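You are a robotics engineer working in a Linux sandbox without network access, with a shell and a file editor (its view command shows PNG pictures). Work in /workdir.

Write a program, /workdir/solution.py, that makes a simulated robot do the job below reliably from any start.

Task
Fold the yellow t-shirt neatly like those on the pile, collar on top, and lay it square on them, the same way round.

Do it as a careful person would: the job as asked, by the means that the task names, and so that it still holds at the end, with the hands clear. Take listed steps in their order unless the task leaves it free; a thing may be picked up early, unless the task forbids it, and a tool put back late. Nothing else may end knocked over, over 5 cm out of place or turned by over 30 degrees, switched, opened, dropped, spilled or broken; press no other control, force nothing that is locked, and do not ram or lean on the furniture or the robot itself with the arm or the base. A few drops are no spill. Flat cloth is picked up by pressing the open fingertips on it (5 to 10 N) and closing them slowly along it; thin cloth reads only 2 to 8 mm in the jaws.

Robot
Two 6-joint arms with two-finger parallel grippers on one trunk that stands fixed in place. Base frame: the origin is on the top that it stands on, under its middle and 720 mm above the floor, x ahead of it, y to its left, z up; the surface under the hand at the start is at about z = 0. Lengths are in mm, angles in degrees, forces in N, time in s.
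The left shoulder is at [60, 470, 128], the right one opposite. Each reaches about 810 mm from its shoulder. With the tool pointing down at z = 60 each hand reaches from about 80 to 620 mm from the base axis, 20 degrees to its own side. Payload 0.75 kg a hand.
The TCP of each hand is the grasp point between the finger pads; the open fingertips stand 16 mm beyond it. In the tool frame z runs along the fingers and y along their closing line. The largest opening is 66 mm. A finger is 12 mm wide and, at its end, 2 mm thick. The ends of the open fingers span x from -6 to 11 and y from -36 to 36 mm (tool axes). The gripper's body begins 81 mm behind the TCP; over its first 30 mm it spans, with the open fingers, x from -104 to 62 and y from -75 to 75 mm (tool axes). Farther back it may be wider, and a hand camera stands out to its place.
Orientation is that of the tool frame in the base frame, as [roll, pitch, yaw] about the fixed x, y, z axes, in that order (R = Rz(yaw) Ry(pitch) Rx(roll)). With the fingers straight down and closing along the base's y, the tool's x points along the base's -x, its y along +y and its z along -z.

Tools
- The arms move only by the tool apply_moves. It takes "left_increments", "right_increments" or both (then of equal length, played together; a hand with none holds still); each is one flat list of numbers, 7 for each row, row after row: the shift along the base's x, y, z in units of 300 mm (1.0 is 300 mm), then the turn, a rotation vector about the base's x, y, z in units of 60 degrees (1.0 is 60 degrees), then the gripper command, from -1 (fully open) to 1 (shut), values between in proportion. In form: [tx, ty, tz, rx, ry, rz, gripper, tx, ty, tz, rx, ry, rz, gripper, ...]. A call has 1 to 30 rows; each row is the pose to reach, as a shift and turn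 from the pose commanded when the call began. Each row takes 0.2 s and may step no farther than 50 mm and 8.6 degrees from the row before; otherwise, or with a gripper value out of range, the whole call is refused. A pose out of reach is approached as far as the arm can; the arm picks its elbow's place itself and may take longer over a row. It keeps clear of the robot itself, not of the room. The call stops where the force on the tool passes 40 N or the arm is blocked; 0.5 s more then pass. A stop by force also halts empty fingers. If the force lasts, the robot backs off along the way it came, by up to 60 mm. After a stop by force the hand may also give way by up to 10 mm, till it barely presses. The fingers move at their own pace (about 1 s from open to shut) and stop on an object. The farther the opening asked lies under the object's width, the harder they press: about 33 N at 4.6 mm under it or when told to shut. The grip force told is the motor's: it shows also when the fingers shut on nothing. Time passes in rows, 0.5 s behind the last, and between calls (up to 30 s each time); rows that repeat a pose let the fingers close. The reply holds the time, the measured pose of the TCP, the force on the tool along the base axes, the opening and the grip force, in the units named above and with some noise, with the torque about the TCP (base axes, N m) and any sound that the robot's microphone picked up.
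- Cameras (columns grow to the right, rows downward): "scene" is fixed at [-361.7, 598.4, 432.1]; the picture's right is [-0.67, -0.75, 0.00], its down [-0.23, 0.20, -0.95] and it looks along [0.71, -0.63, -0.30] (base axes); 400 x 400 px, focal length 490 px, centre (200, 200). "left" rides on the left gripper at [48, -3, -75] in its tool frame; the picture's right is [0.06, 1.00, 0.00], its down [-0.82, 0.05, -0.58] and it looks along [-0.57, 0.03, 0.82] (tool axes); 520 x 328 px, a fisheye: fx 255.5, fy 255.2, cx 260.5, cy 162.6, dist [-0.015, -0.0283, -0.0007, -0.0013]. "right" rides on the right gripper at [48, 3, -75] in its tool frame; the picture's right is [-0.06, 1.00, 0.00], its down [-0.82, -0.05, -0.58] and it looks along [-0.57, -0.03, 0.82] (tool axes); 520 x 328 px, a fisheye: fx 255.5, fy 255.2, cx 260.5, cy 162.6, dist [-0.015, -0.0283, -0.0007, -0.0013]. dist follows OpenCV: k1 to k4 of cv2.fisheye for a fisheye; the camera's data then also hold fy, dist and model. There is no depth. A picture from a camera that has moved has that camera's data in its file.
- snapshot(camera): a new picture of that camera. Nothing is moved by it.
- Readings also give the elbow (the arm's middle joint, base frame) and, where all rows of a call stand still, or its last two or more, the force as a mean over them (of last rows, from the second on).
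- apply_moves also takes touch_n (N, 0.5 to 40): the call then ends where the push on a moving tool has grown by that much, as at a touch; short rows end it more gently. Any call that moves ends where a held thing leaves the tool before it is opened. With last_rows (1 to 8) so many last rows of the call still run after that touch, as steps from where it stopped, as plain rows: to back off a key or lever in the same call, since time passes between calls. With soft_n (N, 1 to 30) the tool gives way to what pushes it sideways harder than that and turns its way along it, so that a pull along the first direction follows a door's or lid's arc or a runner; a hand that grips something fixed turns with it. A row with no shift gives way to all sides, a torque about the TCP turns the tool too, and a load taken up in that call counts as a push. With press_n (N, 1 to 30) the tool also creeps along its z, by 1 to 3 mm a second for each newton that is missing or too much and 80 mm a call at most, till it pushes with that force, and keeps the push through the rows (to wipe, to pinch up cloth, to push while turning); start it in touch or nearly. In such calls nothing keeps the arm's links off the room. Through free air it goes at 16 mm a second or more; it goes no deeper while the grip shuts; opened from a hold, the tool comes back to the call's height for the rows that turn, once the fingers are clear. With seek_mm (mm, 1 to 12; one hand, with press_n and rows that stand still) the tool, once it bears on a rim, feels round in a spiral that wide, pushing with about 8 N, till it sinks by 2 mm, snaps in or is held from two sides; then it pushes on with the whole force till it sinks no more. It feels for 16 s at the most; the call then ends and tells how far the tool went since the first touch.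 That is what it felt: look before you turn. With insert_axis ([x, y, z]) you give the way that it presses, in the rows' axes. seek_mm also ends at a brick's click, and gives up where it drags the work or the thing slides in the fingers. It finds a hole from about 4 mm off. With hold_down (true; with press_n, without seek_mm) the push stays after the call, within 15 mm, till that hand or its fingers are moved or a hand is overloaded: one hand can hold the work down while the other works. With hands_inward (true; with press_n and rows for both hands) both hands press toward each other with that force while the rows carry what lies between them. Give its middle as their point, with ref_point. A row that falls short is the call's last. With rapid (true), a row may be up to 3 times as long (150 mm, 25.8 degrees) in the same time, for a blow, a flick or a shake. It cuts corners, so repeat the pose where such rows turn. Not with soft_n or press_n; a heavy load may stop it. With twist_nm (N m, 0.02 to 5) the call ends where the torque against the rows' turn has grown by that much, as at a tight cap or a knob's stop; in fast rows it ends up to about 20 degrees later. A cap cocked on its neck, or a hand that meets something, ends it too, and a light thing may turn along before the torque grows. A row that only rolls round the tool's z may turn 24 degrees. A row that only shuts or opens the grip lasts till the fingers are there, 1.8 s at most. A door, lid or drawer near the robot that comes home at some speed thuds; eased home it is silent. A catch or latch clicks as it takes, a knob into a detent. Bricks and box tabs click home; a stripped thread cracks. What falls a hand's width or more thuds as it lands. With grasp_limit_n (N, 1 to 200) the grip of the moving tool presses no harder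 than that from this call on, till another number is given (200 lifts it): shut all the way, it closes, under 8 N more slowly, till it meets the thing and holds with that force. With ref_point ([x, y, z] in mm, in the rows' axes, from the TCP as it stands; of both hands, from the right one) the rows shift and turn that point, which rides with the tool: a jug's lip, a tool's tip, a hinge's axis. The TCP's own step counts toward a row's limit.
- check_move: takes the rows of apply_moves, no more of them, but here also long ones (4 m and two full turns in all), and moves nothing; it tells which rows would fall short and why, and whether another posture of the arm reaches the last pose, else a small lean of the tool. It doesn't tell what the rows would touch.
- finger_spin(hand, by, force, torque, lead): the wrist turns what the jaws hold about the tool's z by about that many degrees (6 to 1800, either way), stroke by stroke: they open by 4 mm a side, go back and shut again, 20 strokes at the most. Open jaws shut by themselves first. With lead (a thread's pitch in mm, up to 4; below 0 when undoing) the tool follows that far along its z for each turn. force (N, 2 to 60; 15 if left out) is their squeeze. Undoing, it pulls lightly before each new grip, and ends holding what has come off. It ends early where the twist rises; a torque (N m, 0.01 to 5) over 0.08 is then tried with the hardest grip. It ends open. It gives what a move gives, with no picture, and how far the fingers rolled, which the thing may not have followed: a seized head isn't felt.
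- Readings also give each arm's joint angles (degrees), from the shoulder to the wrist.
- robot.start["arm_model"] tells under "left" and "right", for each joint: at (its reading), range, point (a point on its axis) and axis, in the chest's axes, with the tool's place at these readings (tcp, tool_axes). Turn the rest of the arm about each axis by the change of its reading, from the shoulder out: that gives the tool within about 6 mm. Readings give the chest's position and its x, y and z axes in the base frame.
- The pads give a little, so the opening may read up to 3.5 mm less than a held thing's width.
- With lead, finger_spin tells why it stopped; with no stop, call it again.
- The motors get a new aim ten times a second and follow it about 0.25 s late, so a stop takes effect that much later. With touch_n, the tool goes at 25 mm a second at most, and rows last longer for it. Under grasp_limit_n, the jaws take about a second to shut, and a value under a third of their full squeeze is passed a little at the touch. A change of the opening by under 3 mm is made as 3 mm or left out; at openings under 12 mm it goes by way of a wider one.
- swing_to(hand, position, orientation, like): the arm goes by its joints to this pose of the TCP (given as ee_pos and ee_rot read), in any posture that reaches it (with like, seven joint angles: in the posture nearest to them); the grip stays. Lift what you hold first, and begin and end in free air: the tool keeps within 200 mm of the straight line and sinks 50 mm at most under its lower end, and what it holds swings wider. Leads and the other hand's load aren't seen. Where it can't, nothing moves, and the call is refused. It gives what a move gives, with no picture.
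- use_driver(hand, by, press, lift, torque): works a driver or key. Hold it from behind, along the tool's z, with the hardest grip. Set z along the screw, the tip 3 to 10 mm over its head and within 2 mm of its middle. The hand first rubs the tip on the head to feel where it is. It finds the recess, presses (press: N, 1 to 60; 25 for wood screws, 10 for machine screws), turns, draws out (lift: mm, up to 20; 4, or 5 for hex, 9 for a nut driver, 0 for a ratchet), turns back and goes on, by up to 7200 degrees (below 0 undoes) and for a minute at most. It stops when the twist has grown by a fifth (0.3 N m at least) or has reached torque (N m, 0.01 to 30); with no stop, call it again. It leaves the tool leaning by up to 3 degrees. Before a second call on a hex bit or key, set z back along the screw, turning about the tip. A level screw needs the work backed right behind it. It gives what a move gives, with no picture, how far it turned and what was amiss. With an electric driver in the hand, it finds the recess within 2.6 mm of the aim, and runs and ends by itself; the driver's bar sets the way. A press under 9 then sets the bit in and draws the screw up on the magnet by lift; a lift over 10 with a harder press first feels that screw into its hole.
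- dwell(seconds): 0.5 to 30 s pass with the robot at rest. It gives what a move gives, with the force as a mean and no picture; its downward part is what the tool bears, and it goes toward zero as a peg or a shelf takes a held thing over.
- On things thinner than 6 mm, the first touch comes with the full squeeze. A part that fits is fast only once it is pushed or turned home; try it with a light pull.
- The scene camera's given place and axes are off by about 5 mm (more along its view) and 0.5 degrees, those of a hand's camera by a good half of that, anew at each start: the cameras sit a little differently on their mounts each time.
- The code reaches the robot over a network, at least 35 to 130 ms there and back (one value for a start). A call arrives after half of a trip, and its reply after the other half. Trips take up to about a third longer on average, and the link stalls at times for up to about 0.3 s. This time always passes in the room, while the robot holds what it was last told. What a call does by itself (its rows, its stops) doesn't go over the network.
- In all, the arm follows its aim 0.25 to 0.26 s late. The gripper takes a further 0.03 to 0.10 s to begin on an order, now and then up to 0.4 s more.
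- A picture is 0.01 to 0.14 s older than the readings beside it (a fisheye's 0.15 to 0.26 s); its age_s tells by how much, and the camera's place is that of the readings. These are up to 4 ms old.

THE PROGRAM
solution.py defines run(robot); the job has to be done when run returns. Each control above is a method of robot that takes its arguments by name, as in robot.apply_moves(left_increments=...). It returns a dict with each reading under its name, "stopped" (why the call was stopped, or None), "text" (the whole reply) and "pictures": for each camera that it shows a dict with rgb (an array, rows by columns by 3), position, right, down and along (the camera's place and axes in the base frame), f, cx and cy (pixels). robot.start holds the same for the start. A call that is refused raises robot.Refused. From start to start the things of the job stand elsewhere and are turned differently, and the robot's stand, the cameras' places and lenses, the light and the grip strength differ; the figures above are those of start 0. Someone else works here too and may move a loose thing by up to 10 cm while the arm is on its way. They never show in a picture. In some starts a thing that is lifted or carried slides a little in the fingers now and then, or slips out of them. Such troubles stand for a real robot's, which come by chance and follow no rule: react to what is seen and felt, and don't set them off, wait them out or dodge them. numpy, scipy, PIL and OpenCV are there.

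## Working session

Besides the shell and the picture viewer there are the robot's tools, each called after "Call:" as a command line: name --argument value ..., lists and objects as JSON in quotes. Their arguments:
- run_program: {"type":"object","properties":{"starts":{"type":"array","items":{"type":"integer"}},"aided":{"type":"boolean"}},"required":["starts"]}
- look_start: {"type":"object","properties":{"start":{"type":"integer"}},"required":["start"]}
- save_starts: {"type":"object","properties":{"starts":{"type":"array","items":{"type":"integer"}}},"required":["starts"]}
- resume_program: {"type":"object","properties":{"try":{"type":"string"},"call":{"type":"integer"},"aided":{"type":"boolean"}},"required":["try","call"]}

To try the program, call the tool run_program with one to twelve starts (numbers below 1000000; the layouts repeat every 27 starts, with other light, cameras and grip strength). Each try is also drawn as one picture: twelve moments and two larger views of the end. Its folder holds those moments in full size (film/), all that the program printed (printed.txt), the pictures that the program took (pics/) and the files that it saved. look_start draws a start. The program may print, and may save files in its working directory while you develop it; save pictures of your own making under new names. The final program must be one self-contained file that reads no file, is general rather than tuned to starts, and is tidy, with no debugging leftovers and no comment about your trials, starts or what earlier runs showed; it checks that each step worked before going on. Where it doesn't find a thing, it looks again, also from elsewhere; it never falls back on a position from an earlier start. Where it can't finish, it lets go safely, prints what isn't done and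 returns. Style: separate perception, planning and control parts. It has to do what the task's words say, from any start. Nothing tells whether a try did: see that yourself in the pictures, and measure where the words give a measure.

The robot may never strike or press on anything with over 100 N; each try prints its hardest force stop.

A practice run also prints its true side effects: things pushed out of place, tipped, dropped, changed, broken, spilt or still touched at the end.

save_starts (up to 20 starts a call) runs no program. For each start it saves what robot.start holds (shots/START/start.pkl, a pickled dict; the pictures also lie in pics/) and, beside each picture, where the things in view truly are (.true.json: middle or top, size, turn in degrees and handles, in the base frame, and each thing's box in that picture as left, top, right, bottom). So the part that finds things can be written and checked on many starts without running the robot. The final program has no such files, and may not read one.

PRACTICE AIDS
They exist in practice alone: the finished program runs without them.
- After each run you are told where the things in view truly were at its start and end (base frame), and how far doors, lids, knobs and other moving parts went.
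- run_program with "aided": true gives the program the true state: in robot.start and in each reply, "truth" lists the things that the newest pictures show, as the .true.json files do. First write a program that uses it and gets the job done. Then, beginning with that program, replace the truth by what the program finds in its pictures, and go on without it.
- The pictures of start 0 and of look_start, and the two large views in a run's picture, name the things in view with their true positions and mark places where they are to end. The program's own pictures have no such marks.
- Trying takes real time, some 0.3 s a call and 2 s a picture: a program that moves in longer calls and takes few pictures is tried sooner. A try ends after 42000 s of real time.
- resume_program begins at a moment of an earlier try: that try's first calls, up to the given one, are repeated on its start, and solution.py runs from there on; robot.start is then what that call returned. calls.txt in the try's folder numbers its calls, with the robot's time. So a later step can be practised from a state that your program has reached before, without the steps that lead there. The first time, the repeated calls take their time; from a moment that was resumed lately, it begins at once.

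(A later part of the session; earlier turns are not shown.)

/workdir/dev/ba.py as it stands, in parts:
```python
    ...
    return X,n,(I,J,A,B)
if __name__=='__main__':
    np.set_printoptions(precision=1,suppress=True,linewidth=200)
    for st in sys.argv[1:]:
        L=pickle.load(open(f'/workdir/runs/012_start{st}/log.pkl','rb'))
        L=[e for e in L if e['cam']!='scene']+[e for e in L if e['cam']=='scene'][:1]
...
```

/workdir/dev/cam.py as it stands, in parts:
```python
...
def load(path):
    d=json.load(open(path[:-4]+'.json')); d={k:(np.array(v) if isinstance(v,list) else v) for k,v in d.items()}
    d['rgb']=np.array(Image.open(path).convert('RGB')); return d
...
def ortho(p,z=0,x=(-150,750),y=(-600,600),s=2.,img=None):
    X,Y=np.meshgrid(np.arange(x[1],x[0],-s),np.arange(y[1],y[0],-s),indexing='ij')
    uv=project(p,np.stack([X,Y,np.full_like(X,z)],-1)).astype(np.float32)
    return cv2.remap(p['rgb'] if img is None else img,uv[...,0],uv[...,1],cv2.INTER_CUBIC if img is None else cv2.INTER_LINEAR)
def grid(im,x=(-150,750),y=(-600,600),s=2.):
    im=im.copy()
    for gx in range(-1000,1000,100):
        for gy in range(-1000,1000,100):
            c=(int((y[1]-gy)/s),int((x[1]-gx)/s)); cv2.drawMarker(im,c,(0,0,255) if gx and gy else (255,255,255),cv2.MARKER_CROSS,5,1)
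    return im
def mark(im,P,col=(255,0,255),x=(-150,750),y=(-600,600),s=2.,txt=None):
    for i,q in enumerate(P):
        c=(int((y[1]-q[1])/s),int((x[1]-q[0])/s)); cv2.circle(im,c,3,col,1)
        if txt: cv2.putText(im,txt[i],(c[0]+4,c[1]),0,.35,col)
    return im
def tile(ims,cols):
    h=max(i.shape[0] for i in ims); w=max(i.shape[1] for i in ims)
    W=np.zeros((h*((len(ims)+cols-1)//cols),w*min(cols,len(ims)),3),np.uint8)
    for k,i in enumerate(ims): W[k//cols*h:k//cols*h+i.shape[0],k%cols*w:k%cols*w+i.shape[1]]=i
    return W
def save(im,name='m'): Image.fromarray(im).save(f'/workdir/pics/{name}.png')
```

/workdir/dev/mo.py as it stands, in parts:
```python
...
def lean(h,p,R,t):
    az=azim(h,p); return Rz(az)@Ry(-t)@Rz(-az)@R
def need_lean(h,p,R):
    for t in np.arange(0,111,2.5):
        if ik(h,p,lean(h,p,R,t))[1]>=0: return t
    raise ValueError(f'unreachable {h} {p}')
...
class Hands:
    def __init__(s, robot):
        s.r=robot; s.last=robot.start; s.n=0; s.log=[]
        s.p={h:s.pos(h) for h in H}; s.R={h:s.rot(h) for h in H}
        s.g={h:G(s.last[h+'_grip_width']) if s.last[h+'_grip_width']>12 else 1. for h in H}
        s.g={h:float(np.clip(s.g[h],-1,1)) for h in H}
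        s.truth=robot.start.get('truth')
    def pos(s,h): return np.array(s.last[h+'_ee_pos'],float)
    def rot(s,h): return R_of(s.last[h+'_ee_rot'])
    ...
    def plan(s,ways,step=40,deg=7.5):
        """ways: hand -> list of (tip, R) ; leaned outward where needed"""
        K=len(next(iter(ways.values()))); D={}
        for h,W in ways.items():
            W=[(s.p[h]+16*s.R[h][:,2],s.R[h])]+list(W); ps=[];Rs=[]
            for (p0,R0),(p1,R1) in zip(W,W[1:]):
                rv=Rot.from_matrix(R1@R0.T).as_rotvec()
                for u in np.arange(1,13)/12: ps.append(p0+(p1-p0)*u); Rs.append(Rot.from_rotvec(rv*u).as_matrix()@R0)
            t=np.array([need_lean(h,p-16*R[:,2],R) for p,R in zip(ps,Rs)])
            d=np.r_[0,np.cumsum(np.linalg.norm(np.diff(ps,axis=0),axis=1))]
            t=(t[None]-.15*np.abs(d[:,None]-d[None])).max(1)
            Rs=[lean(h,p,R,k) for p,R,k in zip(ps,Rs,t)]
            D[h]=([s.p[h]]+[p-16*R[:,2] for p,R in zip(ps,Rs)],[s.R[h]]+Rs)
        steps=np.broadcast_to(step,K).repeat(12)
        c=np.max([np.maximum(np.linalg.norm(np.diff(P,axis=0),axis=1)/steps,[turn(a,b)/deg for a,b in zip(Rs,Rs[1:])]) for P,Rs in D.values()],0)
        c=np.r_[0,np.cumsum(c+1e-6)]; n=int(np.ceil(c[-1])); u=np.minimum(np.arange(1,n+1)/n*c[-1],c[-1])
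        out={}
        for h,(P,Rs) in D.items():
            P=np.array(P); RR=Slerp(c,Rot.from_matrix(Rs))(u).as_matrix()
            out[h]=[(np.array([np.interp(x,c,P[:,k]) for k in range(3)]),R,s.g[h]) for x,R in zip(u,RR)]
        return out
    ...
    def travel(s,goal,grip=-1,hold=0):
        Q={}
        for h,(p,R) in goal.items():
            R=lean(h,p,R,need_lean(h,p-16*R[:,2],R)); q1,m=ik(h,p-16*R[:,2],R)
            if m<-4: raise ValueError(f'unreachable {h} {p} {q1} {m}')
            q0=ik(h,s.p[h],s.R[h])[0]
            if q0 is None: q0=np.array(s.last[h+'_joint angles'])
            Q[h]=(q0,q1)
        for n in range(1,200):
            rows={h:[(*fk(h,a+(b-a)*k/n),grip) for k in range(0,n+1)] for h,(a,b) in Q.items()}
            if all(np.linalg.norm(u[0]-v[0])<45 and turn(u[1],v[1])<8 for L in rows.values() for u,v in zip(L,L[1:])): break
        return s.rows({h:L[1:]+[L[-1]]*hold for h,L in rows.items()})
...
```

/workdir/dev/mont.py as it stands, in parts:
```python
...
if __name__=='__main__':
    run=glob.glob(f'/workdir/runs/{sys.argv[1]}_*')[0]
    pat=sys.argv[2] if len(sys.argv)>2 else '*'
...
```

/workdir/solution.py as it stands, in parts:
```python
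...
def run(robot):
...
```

```bash
cd /workdir; cat solution.py; cat dev/mock.py; cat /tmp/mk/t.py; cat dev/cam.py
```

```text
import sys; sys.path.insert(0,'/workdir/dev')
from mo import *
def look(A,tag):
    A.travel({'left':view('left',[470,170,400],48),'right':view('right',[470,-170,400],48)},hold=2)
    A.snap('left',tag);A.snap('right',tag);A.snap('scene',tag)
def lay(A,ends,yaws,length,dx,drag,gap):
    """ends: final xy of the line's middle ; dx: +1 away from the robot, -1 toward"""
    def w(x,z): return {h:(np.array([x,ends[1]+SG[h]*gap/2,z]),ori(yaws[h])) for h in H}
    x1=ends[0]; x0=x1-dx*(length+drag-40)
    up={h:(A.tip(h)*[1,1,0]+[0,0,120],A.R[h]) for h in H}
    W=[up,w(x0,length+30)]
    A.follow({h:[k[h] for k in W] for h in H},hold=2)
    A.snap('scene','hang')
    W=[w(x0+dx*50,length-20),w(x1-dx*drag,50),w(x1,12)]
    A.follow({h:[k[h] for k in W] for h in H},step=[30,35,30])
    A.grip(H,30)
    A.follow({h:[(A.tip(h)+[0,0,90],A.R[h])] for h in H})
def run(robot):
    A=Hands(robot); k=layout(robot); A.unlock('right')
    Y=[t for t in robot.start['truth'] if t['name'][0]=='y'][0]
    c=np.array(Y['centre'])[:2]
    p=np.array(Y['own_corners'][3] if k%3!=2 else Y['corners'][0])[:2]
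    d=(c-p)/np.linalg.norm(c-p); p=p+14*d
    R=ori(*grasp_pose('left',p,ang(d)))
    A.travel({'left':(P3(p,90),R),'right':view('right',[400,-200,250],30,0)})
    A.pinch({'left':(p,R)})
    A.follow({'left':[(P3(p+[20,0],200),R),(np.array([400,100,530]),ori(-90))]},hold=2)
    A.snap('scene','hang1')
    L=530-min(q[2] for q in A.Y['own_corners'])
    A.follow({'left':[(np.array([400,150,L-20]),ori(-90)),(np.array([400,300,L-170]),ori(-90))]},step=30)
    A.snap('scene','tail');A.snap('right','tail')
    oc=np.array(A.Y['own_corners']); i=np.argmax(np.linalg.norm(oc-A.tip('left'),axis=1)); t=oc[i,:2]
    d=A.tip('left')[:2]-t; d/=np.linalg.norm(d); t=t+16*d
    R=ori(*grasp_pose('right',t,ang(d)))
    A.travel({'right':(P3(t,70),R)},hold=1); A.snap('right','above')
    A.pinch({'right':(t,R)}); A.snap('right','pinched')
    gap=L-25; print('gap',gap)
    lay(A,[610,0],{'left':-90,'right':90},290,1,50,gap)
    look(A,'U2')
    oc=np.array(A.Y['own_corners'])[:,:2]; c=np.array(A.Y['centre'])[:2]
    a=1 if i>1 else i; sl=2 if a==1 else 3
    T={}
    for h,j in (('right',a),('left',sl)):
        d=(c-oc[j])/np.linalg.norm(c-oc[j]); q=oc[j]+16*d
        T[h]=(q,ori(*grasp_pose(h,q,ang(d))))
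    A.travel({h:(P3(q,70),R) for h,(q,R) in T.items()},hold=1);A.snap('left','above')
    A.pinch(T); A.snap('left','pinched')
    if k%2: lay(A,[300,40],{'left':-35,'right':35},370,-1,20,310)
    else: lay(A,[640,20],{'left':-35,'right':35},370,1,40,310)
    look(A,'U3')
"""kinematics-only stand-in for dry runs"""
import sys,pickle,json,runpy,os; sys.path.insert(0,'/workdir/dev')
import numpy as np
from scipy.spatial.transform import Rotation as Rot
import mo
class Mock:
    class Refused(Exception): pass
    def __init__(s,i,truths=()):
        s.start=pickle.load(open(f'/workdir/shots/{i}/start.pkl','rb')); s.start['truth']=json.load(open(f'/workdir/shots/{i}/pics/000_scene.true.json'))['things']
        s.cur={k:v for k,v in s.start.items() if k!='pictures'}; s.truths=list(truths)
    def apply_moves(s,**a):
        r=dict(s.cur)
        for h in mo.H:
            if h+'_increments' not in a: continue
            M=np.array(a[h+'_increments']).reshape(-1,7); assert len(M)<=30
            p0=np.array(r[h+'_ee_pos']);R0=mo.R_of(r[h+'_ee_rot']); pp,RR=p0,R0
            for m in M:
                p=p0+m[:3]*300; R=Rot.from_rotvec(m[3:6]*60,degrees=True).as_matrix()@R0
                assert np.linalg.norm(p-pp)<50 and mo.turn(R,RR)<8.6,(np.linalg.norm(p-pp),mo.turn(R,RR))
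                q,mg=mo.ik(h,p,R)
                if mg<-4: print('margin',h,p.round(),None if q is None else q.round(),round(mg))
                pp,RR=p,R
            r[h+'_ee_pos']=p.tolist(); r[h+'_ee_rot']=Rot.from_matrix(R).as_euler('xyz',degrees=True).tolist()
            if q is not None: r[h+'_joint angles']=q.tolist()
        r['time_s']=round(r['time_s']+.2*len(M)+.6,1); s.cur=r; return r
    def snapshot(s,camera):
        t=s.truths.pop(0) if s.truths else None
        return dict(pictures={camera:None},truth=[dict(name='y',own_corners=t,centre=np.mean(t,0),neck=[0,0,0],lies_open=0,top_z=0)] if t else [])
import sys; sys.path.insert(0,'/workdir/dev')
from mock import *
for i in (1,2,4,7,13,9,6,20,19,25,22,17):
    a=[[400,100,200],[400,100,40],[400,100,80],[400,100,530]]; b=[[400,200,100],[400,60,2],[400,120,2],[400,300,320]]; c=[[420,-40,2],[610,-235,2],[330,-50,2],[610,235,2]]
    m=Mock(i,[a,b,b,b,b,b,c,c,c]); runpy.run_path('/workdir/solution.py')['run'](m); print(i,m.cur['time_s'])
import numpy as np, cv2, json
from PIL import Image
def load(path):
    d=json.load(open(path[:-4]+'.json')); d={k:(np.array(v) if isinstance(v,list) else v) for k,v in d.items()}
    d['rgb']=np.array(Image.open(path).convert('RGB')); return d
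def axes(p): return np.array([p['right'],p['down'],p['along']],float)
def project(p,X):
    c=(np.asarray(X,float)-p['position'])@axes(p).T
    if p.get('model')=='fisheye':
        r=np.hypot(c[...,0],c[...,1])+1e-9; th=np.arctan2(r,c[...,2]); k=p['dist']; t2=th*th
        d=th*(1+t2*(k[0]+t2*(k[1]+t2*(k[2]+t2*k[3]))))
        d=np.where(th<1.3,d,1e3)
        return np.stack([p['cx']+p['f']*d*c[...,0]/r,p['cy']+p['fy']*d*c[...,1]/r],-1)
    z=np.maximum(c[...,2],1e-3)
    return np.stack([p['cx']+p['f']*c[...,0]/z,p['cy']+p['f']*c[...,1]/z],-1)
def rays(p,uv):
    uv=np.asarray(uv,float); x=(uv[...,0]-p['cx'])/p['f']; y=(uv[...,1]-p['cy'])/p.get('fy',p['f'])
    if p.get('model')=='fisheye':
        d=np.hypot(x,y)+1e-9; th=d.copy(); k=p['dist']
        for _ in range(12):
            t2=th*th; th=d/(1+t2*(k[0]+t2*(k[1]+t2*(k[2]+t2*k[3]))))
        c=np.stack([np.sin(th)*x/d,np.sin(th)*y/d,np.cos(th)],-1)
    else:
        c=np.stack([x,y,np.ones_like(x)],-1); c/=np.linalg.norm(c,axis=-1,keepdims=True)
    return c@axes(p)
def onplane(p,uv,z=0):
    d=rays(p,uv); return p['position']+d*((z-p['position'][2])/d[...,2])[...,None]
def ortho(p,z=0,x=(-150,750),y=(-600,600),s=2.,img=None):
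    X,Y=np.meshgrid(np.arange(x[1],x[0],-s),np.arange(y[1],y[0],-s),indexing='ij')
    uv=project(p,np.stack([X,Y,np.full_like(X,z)],-1)).astype(np.float32)
    return cv2.remap(p['rgb'] if img is None else img,uv[...,0],uv[...,1],cv2.INTER_CUBIC if img is None else cv2.INTER_LINEAR)
def grid(im,x=(-150,750),y=(-600,600),s=2.):
    im=im.copy()
    for gx in range(-1000,1000,100):
        for gy in range(-1000,1000,100):
            c=(int((y[1]-gy)/s),int((x[1]-gx)/s)); cv2.drawMarker(im,c,(0,0,255) if gx and gy else (255,255,255),cv2.MARKER_CROSS,5,1)
    return im
def mark(im,P,col=(255,0,255),x=(-150,750),y=(-600,600),s=2.,txt=None):
    for i,q in enumerate(P):
        c=(int((y[1]-q[1])/s),int((x[1]-q[0])/s)); cv2.circle(im,c,3,col,1)
        if txt: cv2.putText(im,txt[i],(c[0]+4,c[1]),0,.35,col)
    return im
def tile(ims,cols):
    h=max(i.shape[0] for i in ims); w=max(i.shape[1] for i in ims)
    W=np.zeros((h*((len(ims)+cols-1)//cols),w*min(cols,len(ims)),3),np.uint8)
    for k,i in enumerate(ims): W[k//cols*h:k//cols*h+i.shape[0],k%cols*w:k%cols*w+i.shape[1]]=i
    return W
def save(im,name='m'): Image.fromarray(im).save(f'/workdir/pics/{name}.png')
```

```bash
cd /workdir; python3 - <<'E'
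s=open('dev/mo.py').read()
s=s.replace("""        s.truth=robot.start.get('truth')
""","""        s.truth=robot.start.get('truth'); s.t={h:0. for h in H}
""")
s=s.replace("""            W=[(s.p[h]+16*s.R[h][:,2],s.R[h])]+list(W); ps=[];Rs=[]
""","""            p0=s.p[h]+16*s.R[h][:,2]; W=[(p0,lean(h,p0,s.R[h],-s.t[h]))]+list(W); ps=[];Rs=[]
            for k in range(1,len(W)):
                if W[k][1] is None: W[k]=(W[k][0],W[k-1][1])
""")
s=s.replace("""            t=(t[None]-.15*np.abs(d[:,None]-d[None])).max(1)
""","""            t=np.maximum((t[None]-.15*np.abs(d[:,None]-d[None])).max(1),s.t[h]-.15*d); s.t[h]=t[-1]
""")
s=s.replace("""            R=lean(h,p,R,need_lean(h,p-16*R[:,2],R)); q1,m""","""            s.t[h]=need_lean(h,p-16*R[:,2],R); R=lean(h,p,R,s.t[h]); q1,m""")
open('dev/mo.py','w').write(s)
s=open('solution.py').read()
s=s.replace("[0,0,120],A.R[h])","[0,0,120],None)").replace("[0,0,90],A.R[h])","[0,0,90],None)")
open('solution.py','w').write(s)
E
cd /tmp/mk && python3 t.py | uniq | head -40
```

```text
1 55.0
2 55.4
4 54.6
7 54.6
13 54.6
9 55.4
6 54.8
20 55.6
19 54.8
25 55.0
22 55.2
17 55.4
```

View /workdir/start0/pics/000_scene.png

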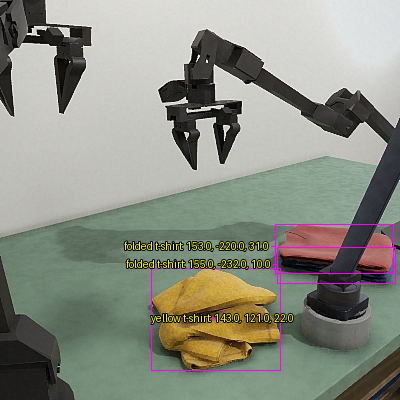

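Call:
run_program --starts '[1,2,4,7,13,9,6,20,19,25,22,17]' --aided true

```text
start 1: the program crashed; ended at 14 s after 8 calls; force stops 0; side effects: child tee is still touched; picture: runs/013_start1/film.png
truly, at the start (base frame, mm): yellow t-shirt middle [163.0, 173.0, 22.0], its own corners (two of the hem, then the upper outer ends) [[120.0, 137.0, 3.0], [166.0, 179.0, 2.0], [211.0, 121.0, 1.0], [92.0, 273.0, 2.0]], the middle of its top edge [199.0, 218.0, 2.0], 22% lying open; folded t-shirt middle [124.0, -203.0, 31.0], turned -59.0 degrees; folded t-shirt middle [127.0, -214.0, 10.0], turned -62.0 degrees
truly, at the end (base frame, mm): yellow t-shirt middle [419.0, 228.0, 99.0], its own corners (two of the hem, then the upper outer ends) [[462.0, 193.0, 24.0], [392.0, 137.0, 2.0], [458.0, 146.0, 1.0], [403.0, 312.0, 341.0]], the middle of its top edge [467.0, 319.0, 117.0], 18% lying open; folded t-shirt middle [124.0, -203.0, 31.0], turned -59.0 degrees; folded t-shirt middle [127.0, -214.0, 10.0], turned -62.0 degrees
Traceback (most recent call last):
  File "solution.py", line 34, in run
    R=ori(*grasp_pose('right',t,ang(d)))
           ~~~~~~~~~~^^^^^^^^^^^^^^^^^^
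  File "/workdir/dev/mo.py", line 40, in grasp_pose
    if best is None: raise ValueError(f'no grasp {h} {xy}')
                     ^^^^^^^^^^^^^^^^^^^^^^^^^^^^^^^^^^^^^^
ValueError: no grasp right [452.5 161. ]

start 2: the program ran to its end; ended at 73 s after 36 calls; force stops 0; side effects: none; picture: runs/013_start2/film.png
truly, at the start (base frame, mm): yellow t-shirt middle [189.0, 171.0, 22.0], its own corners (two of the hem, then the upper outer ends) [[139.0, 146.0, 3.0], [193.0, 177.0, 2.0], [224.0, 110.0, 1.0], [141.0, 284.0, 1.0]], the middle of its top edge [234.0, 207.0, 2.0], 22% lying open; folded t-shirt middle [171.0, -217.0, 31.0], turned -104.0 degrees; folded t-shirt middle [167.0, -226.0, 10.0], turned -106.0 degrees
truly, at the end (base frame, mm): yellow t-shirt middle [589.0, 116.0, 18.0], its own corners (two of the hem, then the upper outer ends) [[527.0, 150.0, 49.0], [628.0, -108.0, 5.0], [627.0, 185.0, 30.0], [474.0, 147.0, 14.0]], the middle of its top edge [484.0, 206.0, 26.0], 28% lying open

start 4: the program crashed; ended at 15 s after 8 calls; force stops 0; side effects: child tee is still touched; picture: runs/013_start4/film.png
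truly, at the start (base frame, mm): yellow t-shirt middle [167.0, -18.0, 22.0], its own corners (two of the hem, then the upper outer ends) [[121.0, -49.0, 3.0], [171.0, -11.0, 2.0], [210.0, -74.0, 1.0], [105.0, 88.0, 2.0]], the middle of its top edge [207.0, 24.0, 2.0], 22% lying open; folded t-shirt middle [136.0, -240.0, 31.0], turned -89.0 degrees; folded t-shirt middle [135.0, -249.0, 10.0], turned -91.0 degrees
truly, at the end (base frame, mm): yellow t-shirt middle [416.0, 233.0, 68.0], its own corners (two of the hem, then the upper outer ends) [[341.0, 288.0, 25.0], [375.0, 148.0, 1.0], [496.0, 126.0, 1.0], [398.0, 312.0, 203.0]], the middle of its top edge [413.0, 266.0, 13.0], 18% lying open; folded t-shirt middle [136.0, -240.0, 31.0], turned -89.0 degrees; folded t-shirt middle [135.0, -249.0, 10.0], turned -91.0 degrees
Traceback (most recent call last):
  File "solution.py", line 34, in run
    R=ori(*grasp_pose('right',t,ang(d)))
           ~~~~~~~~~~^^^^^^^^^^^^^^^^^^
  File "/workdir/dev/mo.py", line 40, in grasp_pose
    if best is None: raise ValueError(f'no grasp {h} {xy}')
                     ^^^^^^^^^^^^^^^^^^^^^^^^^^^^^^^^^^^^^^
ValueError: no grasp right [488.2 140. ]

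start 7: the program crashed; ended at 48 s after 22 calls; force stops 0; side effects: none; picture: runs/013_start7/film.png
truly, at the start (base frame, mm): yellow t-shirt middle [223.0, 11.0, 22.0], its own corners (two of the hem, then the upper outer ends) [[172.0, -11.0, 3.0], [228.0, 16.0, 2.0], [254.0, -53.0, 1.0], [183.0, 127.0, 2.0]], the middle of its top edge [270.0, 44.0, 2.0], 22% lying open; folded t-shirt middle [96.0, -243.0, 31.0], turned -93.0 degrees; folded t-shirt middle [94.0, -254.0, 10.0], turned -96.0 degrees
truly, at the end (base frame, mm): yellow t-shirt middle [539.0, -100.0, 11.0], its own corners (two of the hem, then the upper outer ends) [[417.0, 41.0, 2.0], [372.0, -221.0, 11.0], [631.0, -241.0, 1.0], [594.0, 98.0, 13.0]], the middle of its top edge [552.0, -81.0, 2.0], 56% lying open
Traceback (most recent call last):
  File "solution.py", line 45, in run
    T[h]=(q,ori(*grasp_pose(h,q,ang(d))))
                 ~~~~~~~~~~^^^^^^^^^^^^
  File "/workdir/dev/mo.py", line 40, in grasp_pose
    if best is None: raise ValueError(f'no grasp {h} {xy}')
                     ^^^^^^^^^^^^^^^^^^^^^^^^^^^^^^^^^^^^^^
ValueError: no grasp left [ 622.3 -227.6]

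start 13: the program crashed; ended at 43 s after 22 calls; force stops 0; side effects: none; picture: runs/013_start13/film.png
truly, at the start (base frame, mm): yellow t-shirt middle [209.0, 184.0, 22.0], its own corners (two of the hem, then the upper outer ends) [[162.0, 154.0, 3.0], [212.0, 190.0, 2.0], [250.0, 127.0, 1.0], [149.0, 292.0, 2.0]], the middle of its top edge [250.0, 225.0, 2.0], 22% lying open; folded t-shirt middle [114.0, -205.0, 31.0], turned -105.0 degrees; folded t-shirt middle [110.0, -213.0, 10.0], turned -108.0 degrees
truly, at the end (base frame, mm): yellow t-shirt middle [520.0, -58.0, 7.0], its own corners (two of the hem, then the upper outer ends) [[326.0, 99.0, 2.0], [345.0, -197.0, 2.0], [604.0, -237.0, 6.0], [631.0, 180.0, 6.0]], the middle of its top edge [508.0, -39.0, 2.0], 68% lying open
truly, parts that move: spice box lid flap turns from 90 (shut) to 0 (open) degrees: 0 at the start, 0 to 0 on the way, 0 at the end
Traceback (most recent call last):
  File "solution.py", line 45, in run
    T[h]=(q,ori(*grasp_pose(h,q,ang(d))))
                 ~~~~~~~~~~^^^^^^^^^^^^
  File "/workdir/dev/mo.py", line 40, in grasp_pose
    if best is None: raise ValueError(f'no grasp {h} {xy}')
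                     ^^^^^^^^^^^^^^^^^^^^^^^^^^^^^^^^^^^^^^
ValueError: no grasp left [ 597.2 -222.5]

start 9: the program crashed; ended at 41 s after 22 calls; force stops 0; side effects: none; picture: runs/013_start9/film.png
truly, at the start (base frame, mm): yellow t-shirt middle [170.0, 194.0, 22.0], its own corners (two of the hem, then the upper outer ends) [[114.0, 193.0, 3.0], [176.0, 198.0, 2.0], [175.0, 124.0, 1.0], [175.0, 317.0, 1.0]], the middle of its top edge [226.0, 208.0, 2.0], 22% lying open; folded t-shirt middle [155.0, -223.0, 31.0], turned -101.0 degrees; folded t-shirt middle [151.0, -235.0, 10.0], turned -104.0 degrees
truly, at the end (base frame, mm): yellow t-shirt middle [540.0, 28.0, 13.0], its own corners (two of the hem, then the upper outer ends) [[431.0, 89.0, 2.0], [389.0, 3.0, 2.0], [615.0, -148.0, 7.0], [602.0, 143.0, 15.0]], the middle of its top edge [467.0, -23.0, 2.0], 39% lying open
Traceback (most recent call last):
  File "solution.py", line 45, in run
    T[h]=(q,ori(*grasp_pose(h,q,ang(d))))
                 ~~~~~~~~~~^^^^^^^^^^^^
  File "/workdir/dev/mo.py", line 40, in grasp_pose
    if best is None: raise ValueError(f'no grasp {h} {xy}')
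                     ^^^^^^^^^^^^^^^^^^^^^^^^^^^^^^^^^^^^^^
ValueError: no grasp left [ 608.7 -133.3]

start 6: the program crashed; ended at 17 s after 8 calls; force stops 0; side effects: child tee is still touched; picture: runs/013_start6/film.png
truly, at the start (base frame, mm): yellow t-shirt middle [152.0, 171.0, 22.0], its own corners (two of the hem, then the upper outer ends) [[103.0, 145.0, 3.0], [156.0, 177.0, 2.0], [188.0, 110.0, 1.0], [103.0, 284.0, 2.0]], the middle of its top edge [197.0, 208.0, 2.0], 22% lying open; folded t-shirt middle [144.0, -160.0, 31.0], turned -93.0 degrees; folded t-shirt middle [142.0, -171.0, 10.0], turned -96.0 degrees
truly, at the end (base frame, mm): yellow t-shirt middle [405.0, 229.0, 90.0], its own corners (two of the hem, then the upper outer ends) [[423.0, 199.0, 15.0], [354.0, 149.0, 2.0], [468.0, 144.0, 1.0], [404.0, 304.0, 336.0]], the middle of its top edge [429.0, 324.0, 96.0], 19% lying open; folded t-shirt middle [144.0, -160.0, 31.0], turned -93.0 degrees; folded t-shirt middle [142.0, -171.0, 10.0], turned -96.0 degrees
Traceback (most recent call last):
  File "solution.py", line 34, in run
    R=ori(*grasp_pose('right',t,ang(d)))
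           ~~~~~~~~~~^^^^^^^^^^^^^^^^^^
  File "/workdir/dev/mo.py", line 40, in grasp_pose
    if best is None: raise ValueError(f'no grasp {h} {xy}')
                     ^^^^^^^^^^^^^^^^^^^^^^^^^^^^^^^^^^^^^^
ValueError: no grasp right [461.6 158.7]

start 20: the program ran to its end; ended at 73 s after 36 calls; force stops 0; side effects: none; picture: runs/013_start20/film.png
truly, at the start (base frame, mm): yellow t-shirt middle [120.0, 185.0, 22.0], its own corners (two of the hem, then the upper outer ends) [[72.0, 157.0, 3.0], [123.0, 191.0, 2.0], [159.0, 127.0, 1.0], [64.0, 295.0, 2.0]], the middle of its top edge [162.0, 224.0, 2.0], 22% lying open; folded t-shirt middle [111.0, -218.0, 31.0], turned -106.0 degrees; folded t-shirt middle [106.0, -225.0, 10.0], turned -109.0 degrees
truly, at the end (base frame, mm): yellow t-shirt middle [588.0, 100.0, 14.0], its own corners (two of the hem, then the upper outer ends) [[523.0, 99.0, 33.0], [631.0, -133.0, 6.0], [621.0, 175.0, 38.0], [484.0, 194.0, 47.0]], the middle of its top edge [479.0, 201.0, 4.0], 30% lying open

start 19: the program crashed; ended at 41 s after 22 calls; force stops 0; side effects: none; picture: runs/013_start19/film.png
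truly, at the start (base frame, mm): yellow t-shirt middle [229.0, 130.0, 22.0], its own corners (two of the hem, then the upper outer ends) [[175.0, 112.0, 3.0], [233.0, 135.0, 2.0], [254.0, 64.0, 1.0], [198.0, 249.0, 1.0]], the middle of its top edge [278.0, 159.0, 2.0], 22% lying open; folded t-shirt middle [84.0, -214.0, 31.0], turned -87.0 degrees; folded t-shirt middle [85.0, -222.0, 10.0], turned -90.0 degrees
truly, at the end (base frame, mm): yellow t-shirt middle [515.0, -38.0, 7.0], its own corners (two of the hem, then the upper outer ends) [[352.0, 121.0, 12.0], [317.0, -171.0, 2.0], [608.0, -255.0, 1.0], [627.0, 199.0, 7.0]], the middle of its top edge [569.0, -35.0, 2.0], 73% lying open
Traceback (most recent call last):
  File "solution.py", line 45, in run
    T[h]=(q,ori(*grasp_pose(h,q,ang(d))))
                 ~~~~~~~~~~^^^^^^^^^^^^
  File "/workdir/dev/mo.py", line 40, in grasp_pose
    if best is None: raise ValueError(f'no grasp {h} {xy}')
                     ^^^^^^^^^^^^^^^^^^^^^^^^^^^^^^^^^^^^^^
ValueError: no grasp left [ 601.7 -240.3]

start 25: the program crashed; ended at 43 s after 22 calls; force stops 0; side effects: none; picture: runs/013_start25/film.png
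truly, at the start (base frame, mm): yellow t-shirt middle [143.0, 204.0, 22.0], its own corners (two of the hem, then the upper outer ends) [[92.0, 183.0, 3.0], [148.0, 209.0, 2.0], [174.0, 140.0, 1.0], [104.0, 321.0, 2.0]], the middle of its top edge [191.0, 237.0, 2.0], 22% lying open; folded t-shirt middle [79.0, -225.0, 31.0], turned -87.0 degrees; folded t-shirt middle [79.0, -232.0, 10.0], turned -90.0 degrees
truly, at the end (base frame, mm): yellow t-shirt middle [486.0, -206.0, 17.0], its own corners (two of the hem, then the upper outer ends) [[364.0, -236.0, 5.0], [551.0, -243.0, 31.0], [488.0, -287.0, 1.0], [318.0, -144.0, 1.0]], the middle of its top edge [402.0, -206.0, 4.0], 31% lying open
truly, parts that move: spice box lid flap turns from 90 (shut) to 0 (open) degrees: 0 at the start, 0 to 0 on the way, 0 at the end
Traceback (most recent call last):
  File "solution.py", line 45, in run
    T[h]=(q,ori(*grasp_pose(h,q,ang(d))))
                 ~~~~~~~~~~^^^^^^^^^^^^
  File "/workdir/dev/mo.py", line 40, in grasp_pose
    if best is None: raise ValueError(f'no grasp {h} {xy}')
                     ^^^^^^^^^^^^^^^^^^^^^^^^^^^^^^^^^^^^^^
ValueError: no grasp left [ 487.6 -271. ]

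start 22: the program ran to its end; ended at 73 s after 37 calls; force stops 0; side effects: none; picture: runs/013_start22/film.png
truly, at the start (base frame, mm): yellow t-shirt middle [108.0, 158.0, 22.0], its own corners (two of the hem, then the upper outer ends) [[61.0, 128.0, 3.0], [111.0, 164.0, 2.0], [149.0, 101.0, 1.0], [49.0, 266.0, 1.0]], the middle of its top edge [149.0, 199.0, 2.0], 22% lying open; folded t-shirt middle [70.0, -258.0, 31.0], turned -99.0 degrees; folded t-shirt middle [67.0, -271.0, 10.0], turned -101.0 degrees
truly, at the end (base frame, mm): yellow t-shirt middle [547.0, 40.0, 10.0], its own corners (two of the hem, then the upper outer ends) [[592.0, 10.0, 2.0], [608.0, -114.0, 9.0], [613.0, 142.0, 20.0], [326.0, -25.0, 1.0]], the middle of its top edge [465.0, 191.0, 2.0], 57% lying open
truly, parts that move: spice box lid flap turns from 90 (shut) to 0 (open) degrees: 0 at the start, 0 to 0 on the way, 0 at the end; spice box lid turns from 90 (shut) to 0 (open) degrees: 0 at the start, 0 to 0 on the way, 0 at the end; spice box left lid wing turns from 90 (shut) to 0 (open) degrees: 0 at the start, 0 to 0 on the way, 0 at the end; spice box back wall turns from 90 (shut) to 0 (open) degrees: -0 at the start, -0 to -0 on the way, -0 at the end

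start 17: the program ran to its end; ended at 72 s after 36 calls; force stops 0; side effects: none; picture: runs/013_start17/film.png
truly, at the start (base frame, mm): yellow t-shirt middle [133.0, 101.0, 22.0], its own corners (two of the hem, then the upper outer ends) [[80.0, 84.0, 3.0], [138.0, 106.0, 2.0], [158.0, 35.0, 1.0], [105.0, 221.0, 2.0]], the middle of its top edge [184.0, 129.0, 2.0], 22% lying open; folded t-shirt middle [59.0, -225.0, 31.0], turned -95.0 degrees
truly, at the end (base frame, mm): yellow t-shirt middle [385.0, 115.0, 8.0], its own corners (two of the hem, then the upper outer ends) [[202.0, 115.0, 2.0], [278.0, -122.0, 2.0], [283.0, 165.0, 5.0], [472.0, 213.0, 1.0]], the middle of its top edge [525.0, 215.0, 2.0], 52% lying open
truly, parts that move: spice box lid flap turns from 90 (shut) to 0 (open) degrees: 0 at the start, 0 to 0 on the way, 0 at the end; spice box lid turns from 90 (shut) to 0 (open) degrees: 0 at the start, 0 to 0 on the way, 0 at the end; spice box left lid wing turns from 90 (shut) to 0 (open) degrees: 0 at the start, 0 to 0 on the way, 0 at the end
```

```bash
cd /workdir; cat runs/013_start19/log.txt | cut -c1-260; ls runs/013_start19 runs/013_start19/pics runs/013_start19/film
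```

```text
[1] t=2.6 real 5  l p[202.3 236.  108.7] e[0.8 0.5 2.7] F[-0.5 -0.1  2.4] w65.9 r p[ 394.5 -208.5  250.4] e[  0.8  -3.5 -13.5] F[ 0.  -0.4 -3.2] w65.9
[2] t=3.8 real 18  l p[201.1 237.5  25.4] e[-0.4  2.   2.4] F[ 0.3 -1.1  1.1] w65.9
[3] t=6.7 real 155  l p[199.4 235.   18.8] e[-2.  -1.1 -4.9] F[-0.5 -0.5  7.1] w2.5
[4] t=10.7 real 194  l p[390.3 106.4 525.2] e[  0.1  -4.3 -11.6] F[-4.2  3.7 -6.3] w2.3
[5] hang1 scene {'own_corners': [[402, 55, 173], [396, 95, 22], [410, 22, 65], [402, 103, 515]], 'neck': [460, 111, 294], 'lies_open': 0.14, 'top_z': 525}
[6] t=13.2 real 123  l p[395.9 301.  349.4] e[ 1.8 -2.  -3.2] F[ 3.3 -1.9  3. ] w2.3
[7] tail scene {'own_corners': [[420, 179, 27], [404, 158, 2], [432, 95, 1], [402, 305, 339]], 'neck': [449, 290, 99], 'lies_open': 0.21, 'top_z': 346}
[8] tail right {'own_corners': [[420, 179, 27], [404, 158, 2], [432, 95, 1], [402, 305, 339]], 'neck': [450, 289, 99], 'lies_open': 0.21, 'top_z': 346}
[9] t=15.9 real 128  r p[431.2  99.4  75.9] e[-0.  -0.8 -6. ] F[-7.4 -8.2  0. ] w65.9
[10] above right {'own_corners': [[420, 179, 28], [404, 158, 2], [432, 95, 1], [401, 306, 339]], 'neck': [450, 290, 99], 'lies_open': 0.21, 'top_z': 345}
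[11] t=17.2 real 60  r p[431.4 100.   22. ] e[ 0.2 -0.2  3.1] F[1.8 1.  2.1] w65.9
[12] t=23.3 real 339  r p[432.5 110.2  20.6] e[ 1.2 10.   0.8] F[-6.1 -7.1  6.8] w5.3
[13] pinched right {'own_corners': [[426, 184, 25], [408, 164, 1], [434, 104, 1], [401, 306, 339]], 'neck': [447, 295, 99], 'lies_open': 0.2, 'top_z': 346}
gap 483.0
[14] t=27.8 real 197  l p[308.1 243.3 334.9] e[-1.9  1.8 -1.1] F[-3.2  2.3 -4.5] w2.3 r p[ 310.8 -221.5  328.2] e[ 0.8 20.  -7.8] F[4.1 6.2 2.9] w3.4
[15] hang scene {'own_corners': [[313, 126, 7], [319, -159, 19], [313, -242, 318], [313, 249, 326]], 'neck': [346, 2, 233], 'lies_open': 0.17, 'top_z': 344}
[16] t=31.1 real 150  l p[599.6 237.8  22.4] e[-9.8 -4.  -5.6] F[-9.   1.7  0.3] w2.3 r p[ 599.1 -229.2   24.2] e[-10.3  12.6  -3.8] F[-8.6 -3.1  2.2] w3.4
[17] t=32.8 real 76  l p[603.2 243.1  22. ] e[-3.2  2.5 -4.3] F[-2.2  0.5  0.3] w30.2 r p[ 603.9 -237.1   18.2] e[-2.4  0.9 -8.6] F[8.6 3.5 4.3] w30.6
[18] t=34.0 real 41  l p[601.  245.1  96.7] e[ -0.4   1.6 -15.2] F[ 8.3 -3.5  0.2] w30.2 r p[ 603.9 -236.9   90.9] e[  1.6   0.6 -17.2] F[ 5.   1.7 -0.7] w30.6
[19] t=40.6 real 30  l p[471.4 176.5 409. ] e[11.  -0.5 -1.7] F[ 6.1 -3.2  5.1] w65.9 r p[ 469.6 -174.   409. ] e[ 9.2  3.  -1.7] F[5.9 4.2 4.4] w65.9
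[20] U2 left {'own_corners': [[352, 121, 12], [317, -171, 2], [608, -255, 1], [627, 199, 7]], 'neck': [569, -35, 2], 'lies_open': 0.73, 'top_z': 31}
[21] U2 right {'own_corners': [[352, 121, 12], [317, -171, 2], [608, -255, 1], [627, 199, 7]], 'neck': [569, -35, 2], 'lies_open': 0.73, 'top_z': 31}
[22] U2 scene {'own_corners': [[352, 121, 12], [317, -171, 2], [608, -255, 1], [627, 199, 7]], 'neck': [569, -35, 2], 'lies_open': 0.73, 'top_z': 31}
runs/013_start19:
calls.txt
film
film.png
log.pkl
log.txt
pics
printed.txt
solution.py

runs/013_start19/film:
00_0s.png
01_7s.png
02_11s.png
03_11s.png
04_13s.png
05_23s.png
06_28s.png
07_34s.png
08_41s.png
09_41s.png
10_41s.png
11_41s.png

runs/013_start19/pics:
000_left.json
000_left.png
000_right.json
000_right.png
000_scene.json
000_scene.png
006_scene.json
006_scene.png
008_scene.json
008_scene.png
009_right.json
009_right.png
011_right.json
011_right.png
015_right.json
015_right.png
017_scene.json
017_scene.png
024_left.json
024_left.png
025_right.json
025_right.png
026_scene.json
026_scene.png
```

View /workdir/runs/013_start19/film.png

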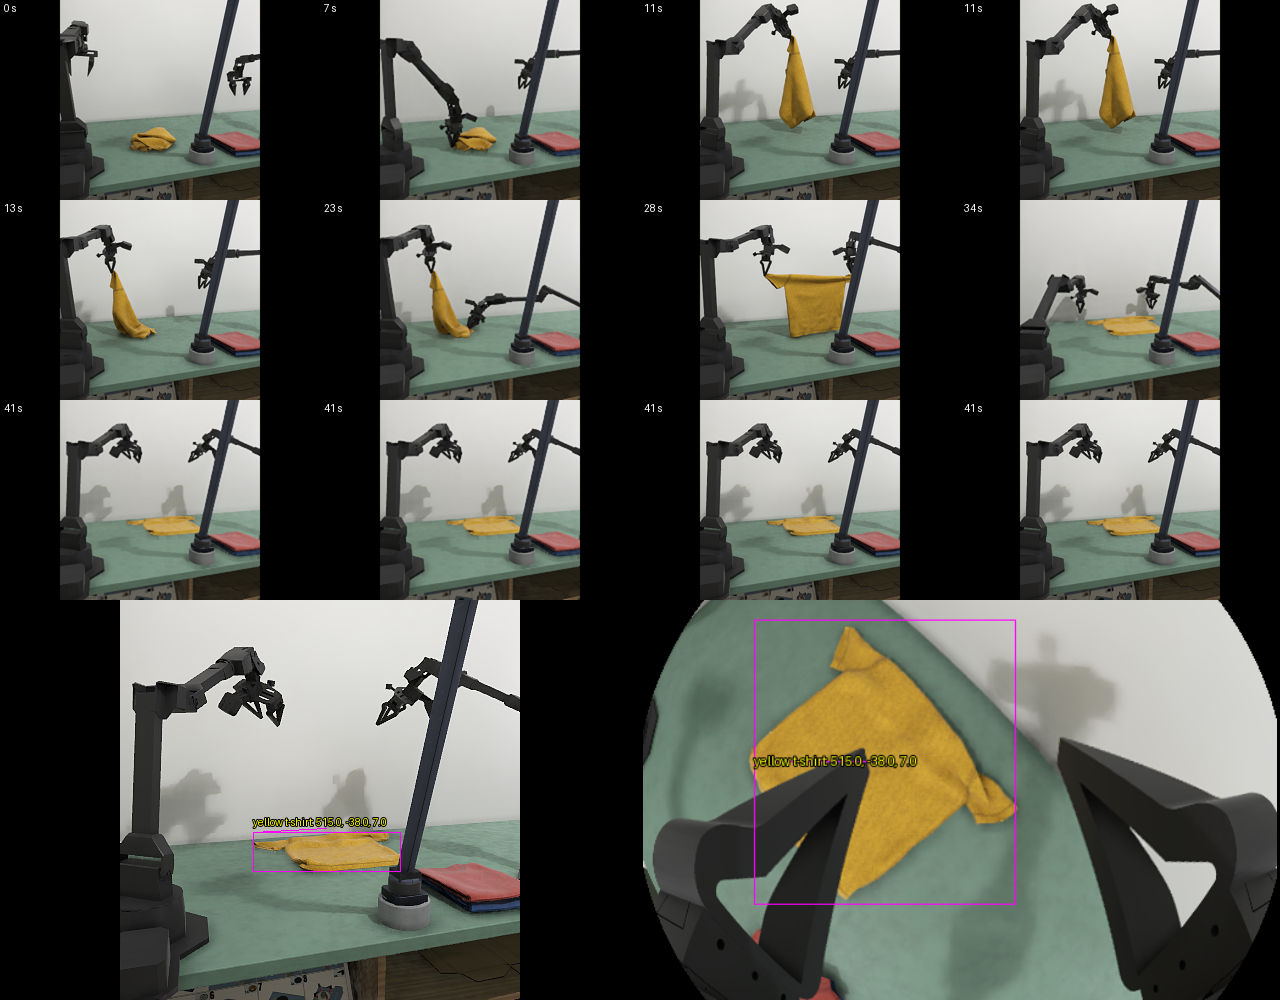

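```bash
cd /workdir; cat > dev/ov.py <<'E'
import sys,pickle,glob; sys.path.insert(0,'/workdir/dev')
from cam import *
def ov(run,tag,cam,x=(100,760),y=(-400,400),s=2.,last=True):
    L=[e for e in pickle.load(open(run+'/log.pkl','rb')) if e['tag']==tag and e['cam']==cam]
    if not L: return None
    e=L[-1 if last else 0]; p={k:(np.array(v) if isinstance(v,list) else v) for k,v in e['pic'].items()}
    im=grid(ortho(p,0,x,y,s),x,y,s)
    Y=[t for t in (e['truth'] or []) if t['name'][0]=='y']
    if Y: mark(im,Y[0]['own_corners']+[Y[0]['neck']],x=x,y=y,s=s,txt='0123n')
    cv2.putText(im,run.split('_')[-1]+' '+tag,(3,12),0,.45,(255,0,0)); return im
if __name__=='__main__':
    ims=[ov(r,t,c) for r in sorted(glob.glob(f'/workdir/runs/{sys.argv[1]}_*')) for t in sys.argv[2].split(',') for c in sys.argv[3].split(',')]
    save(tile([i for i in ims if i is not None],int(sys.argv[4])))
E
python3 dev/ov.py 013 U2,U3 left 4
```

```text
(no output)
```

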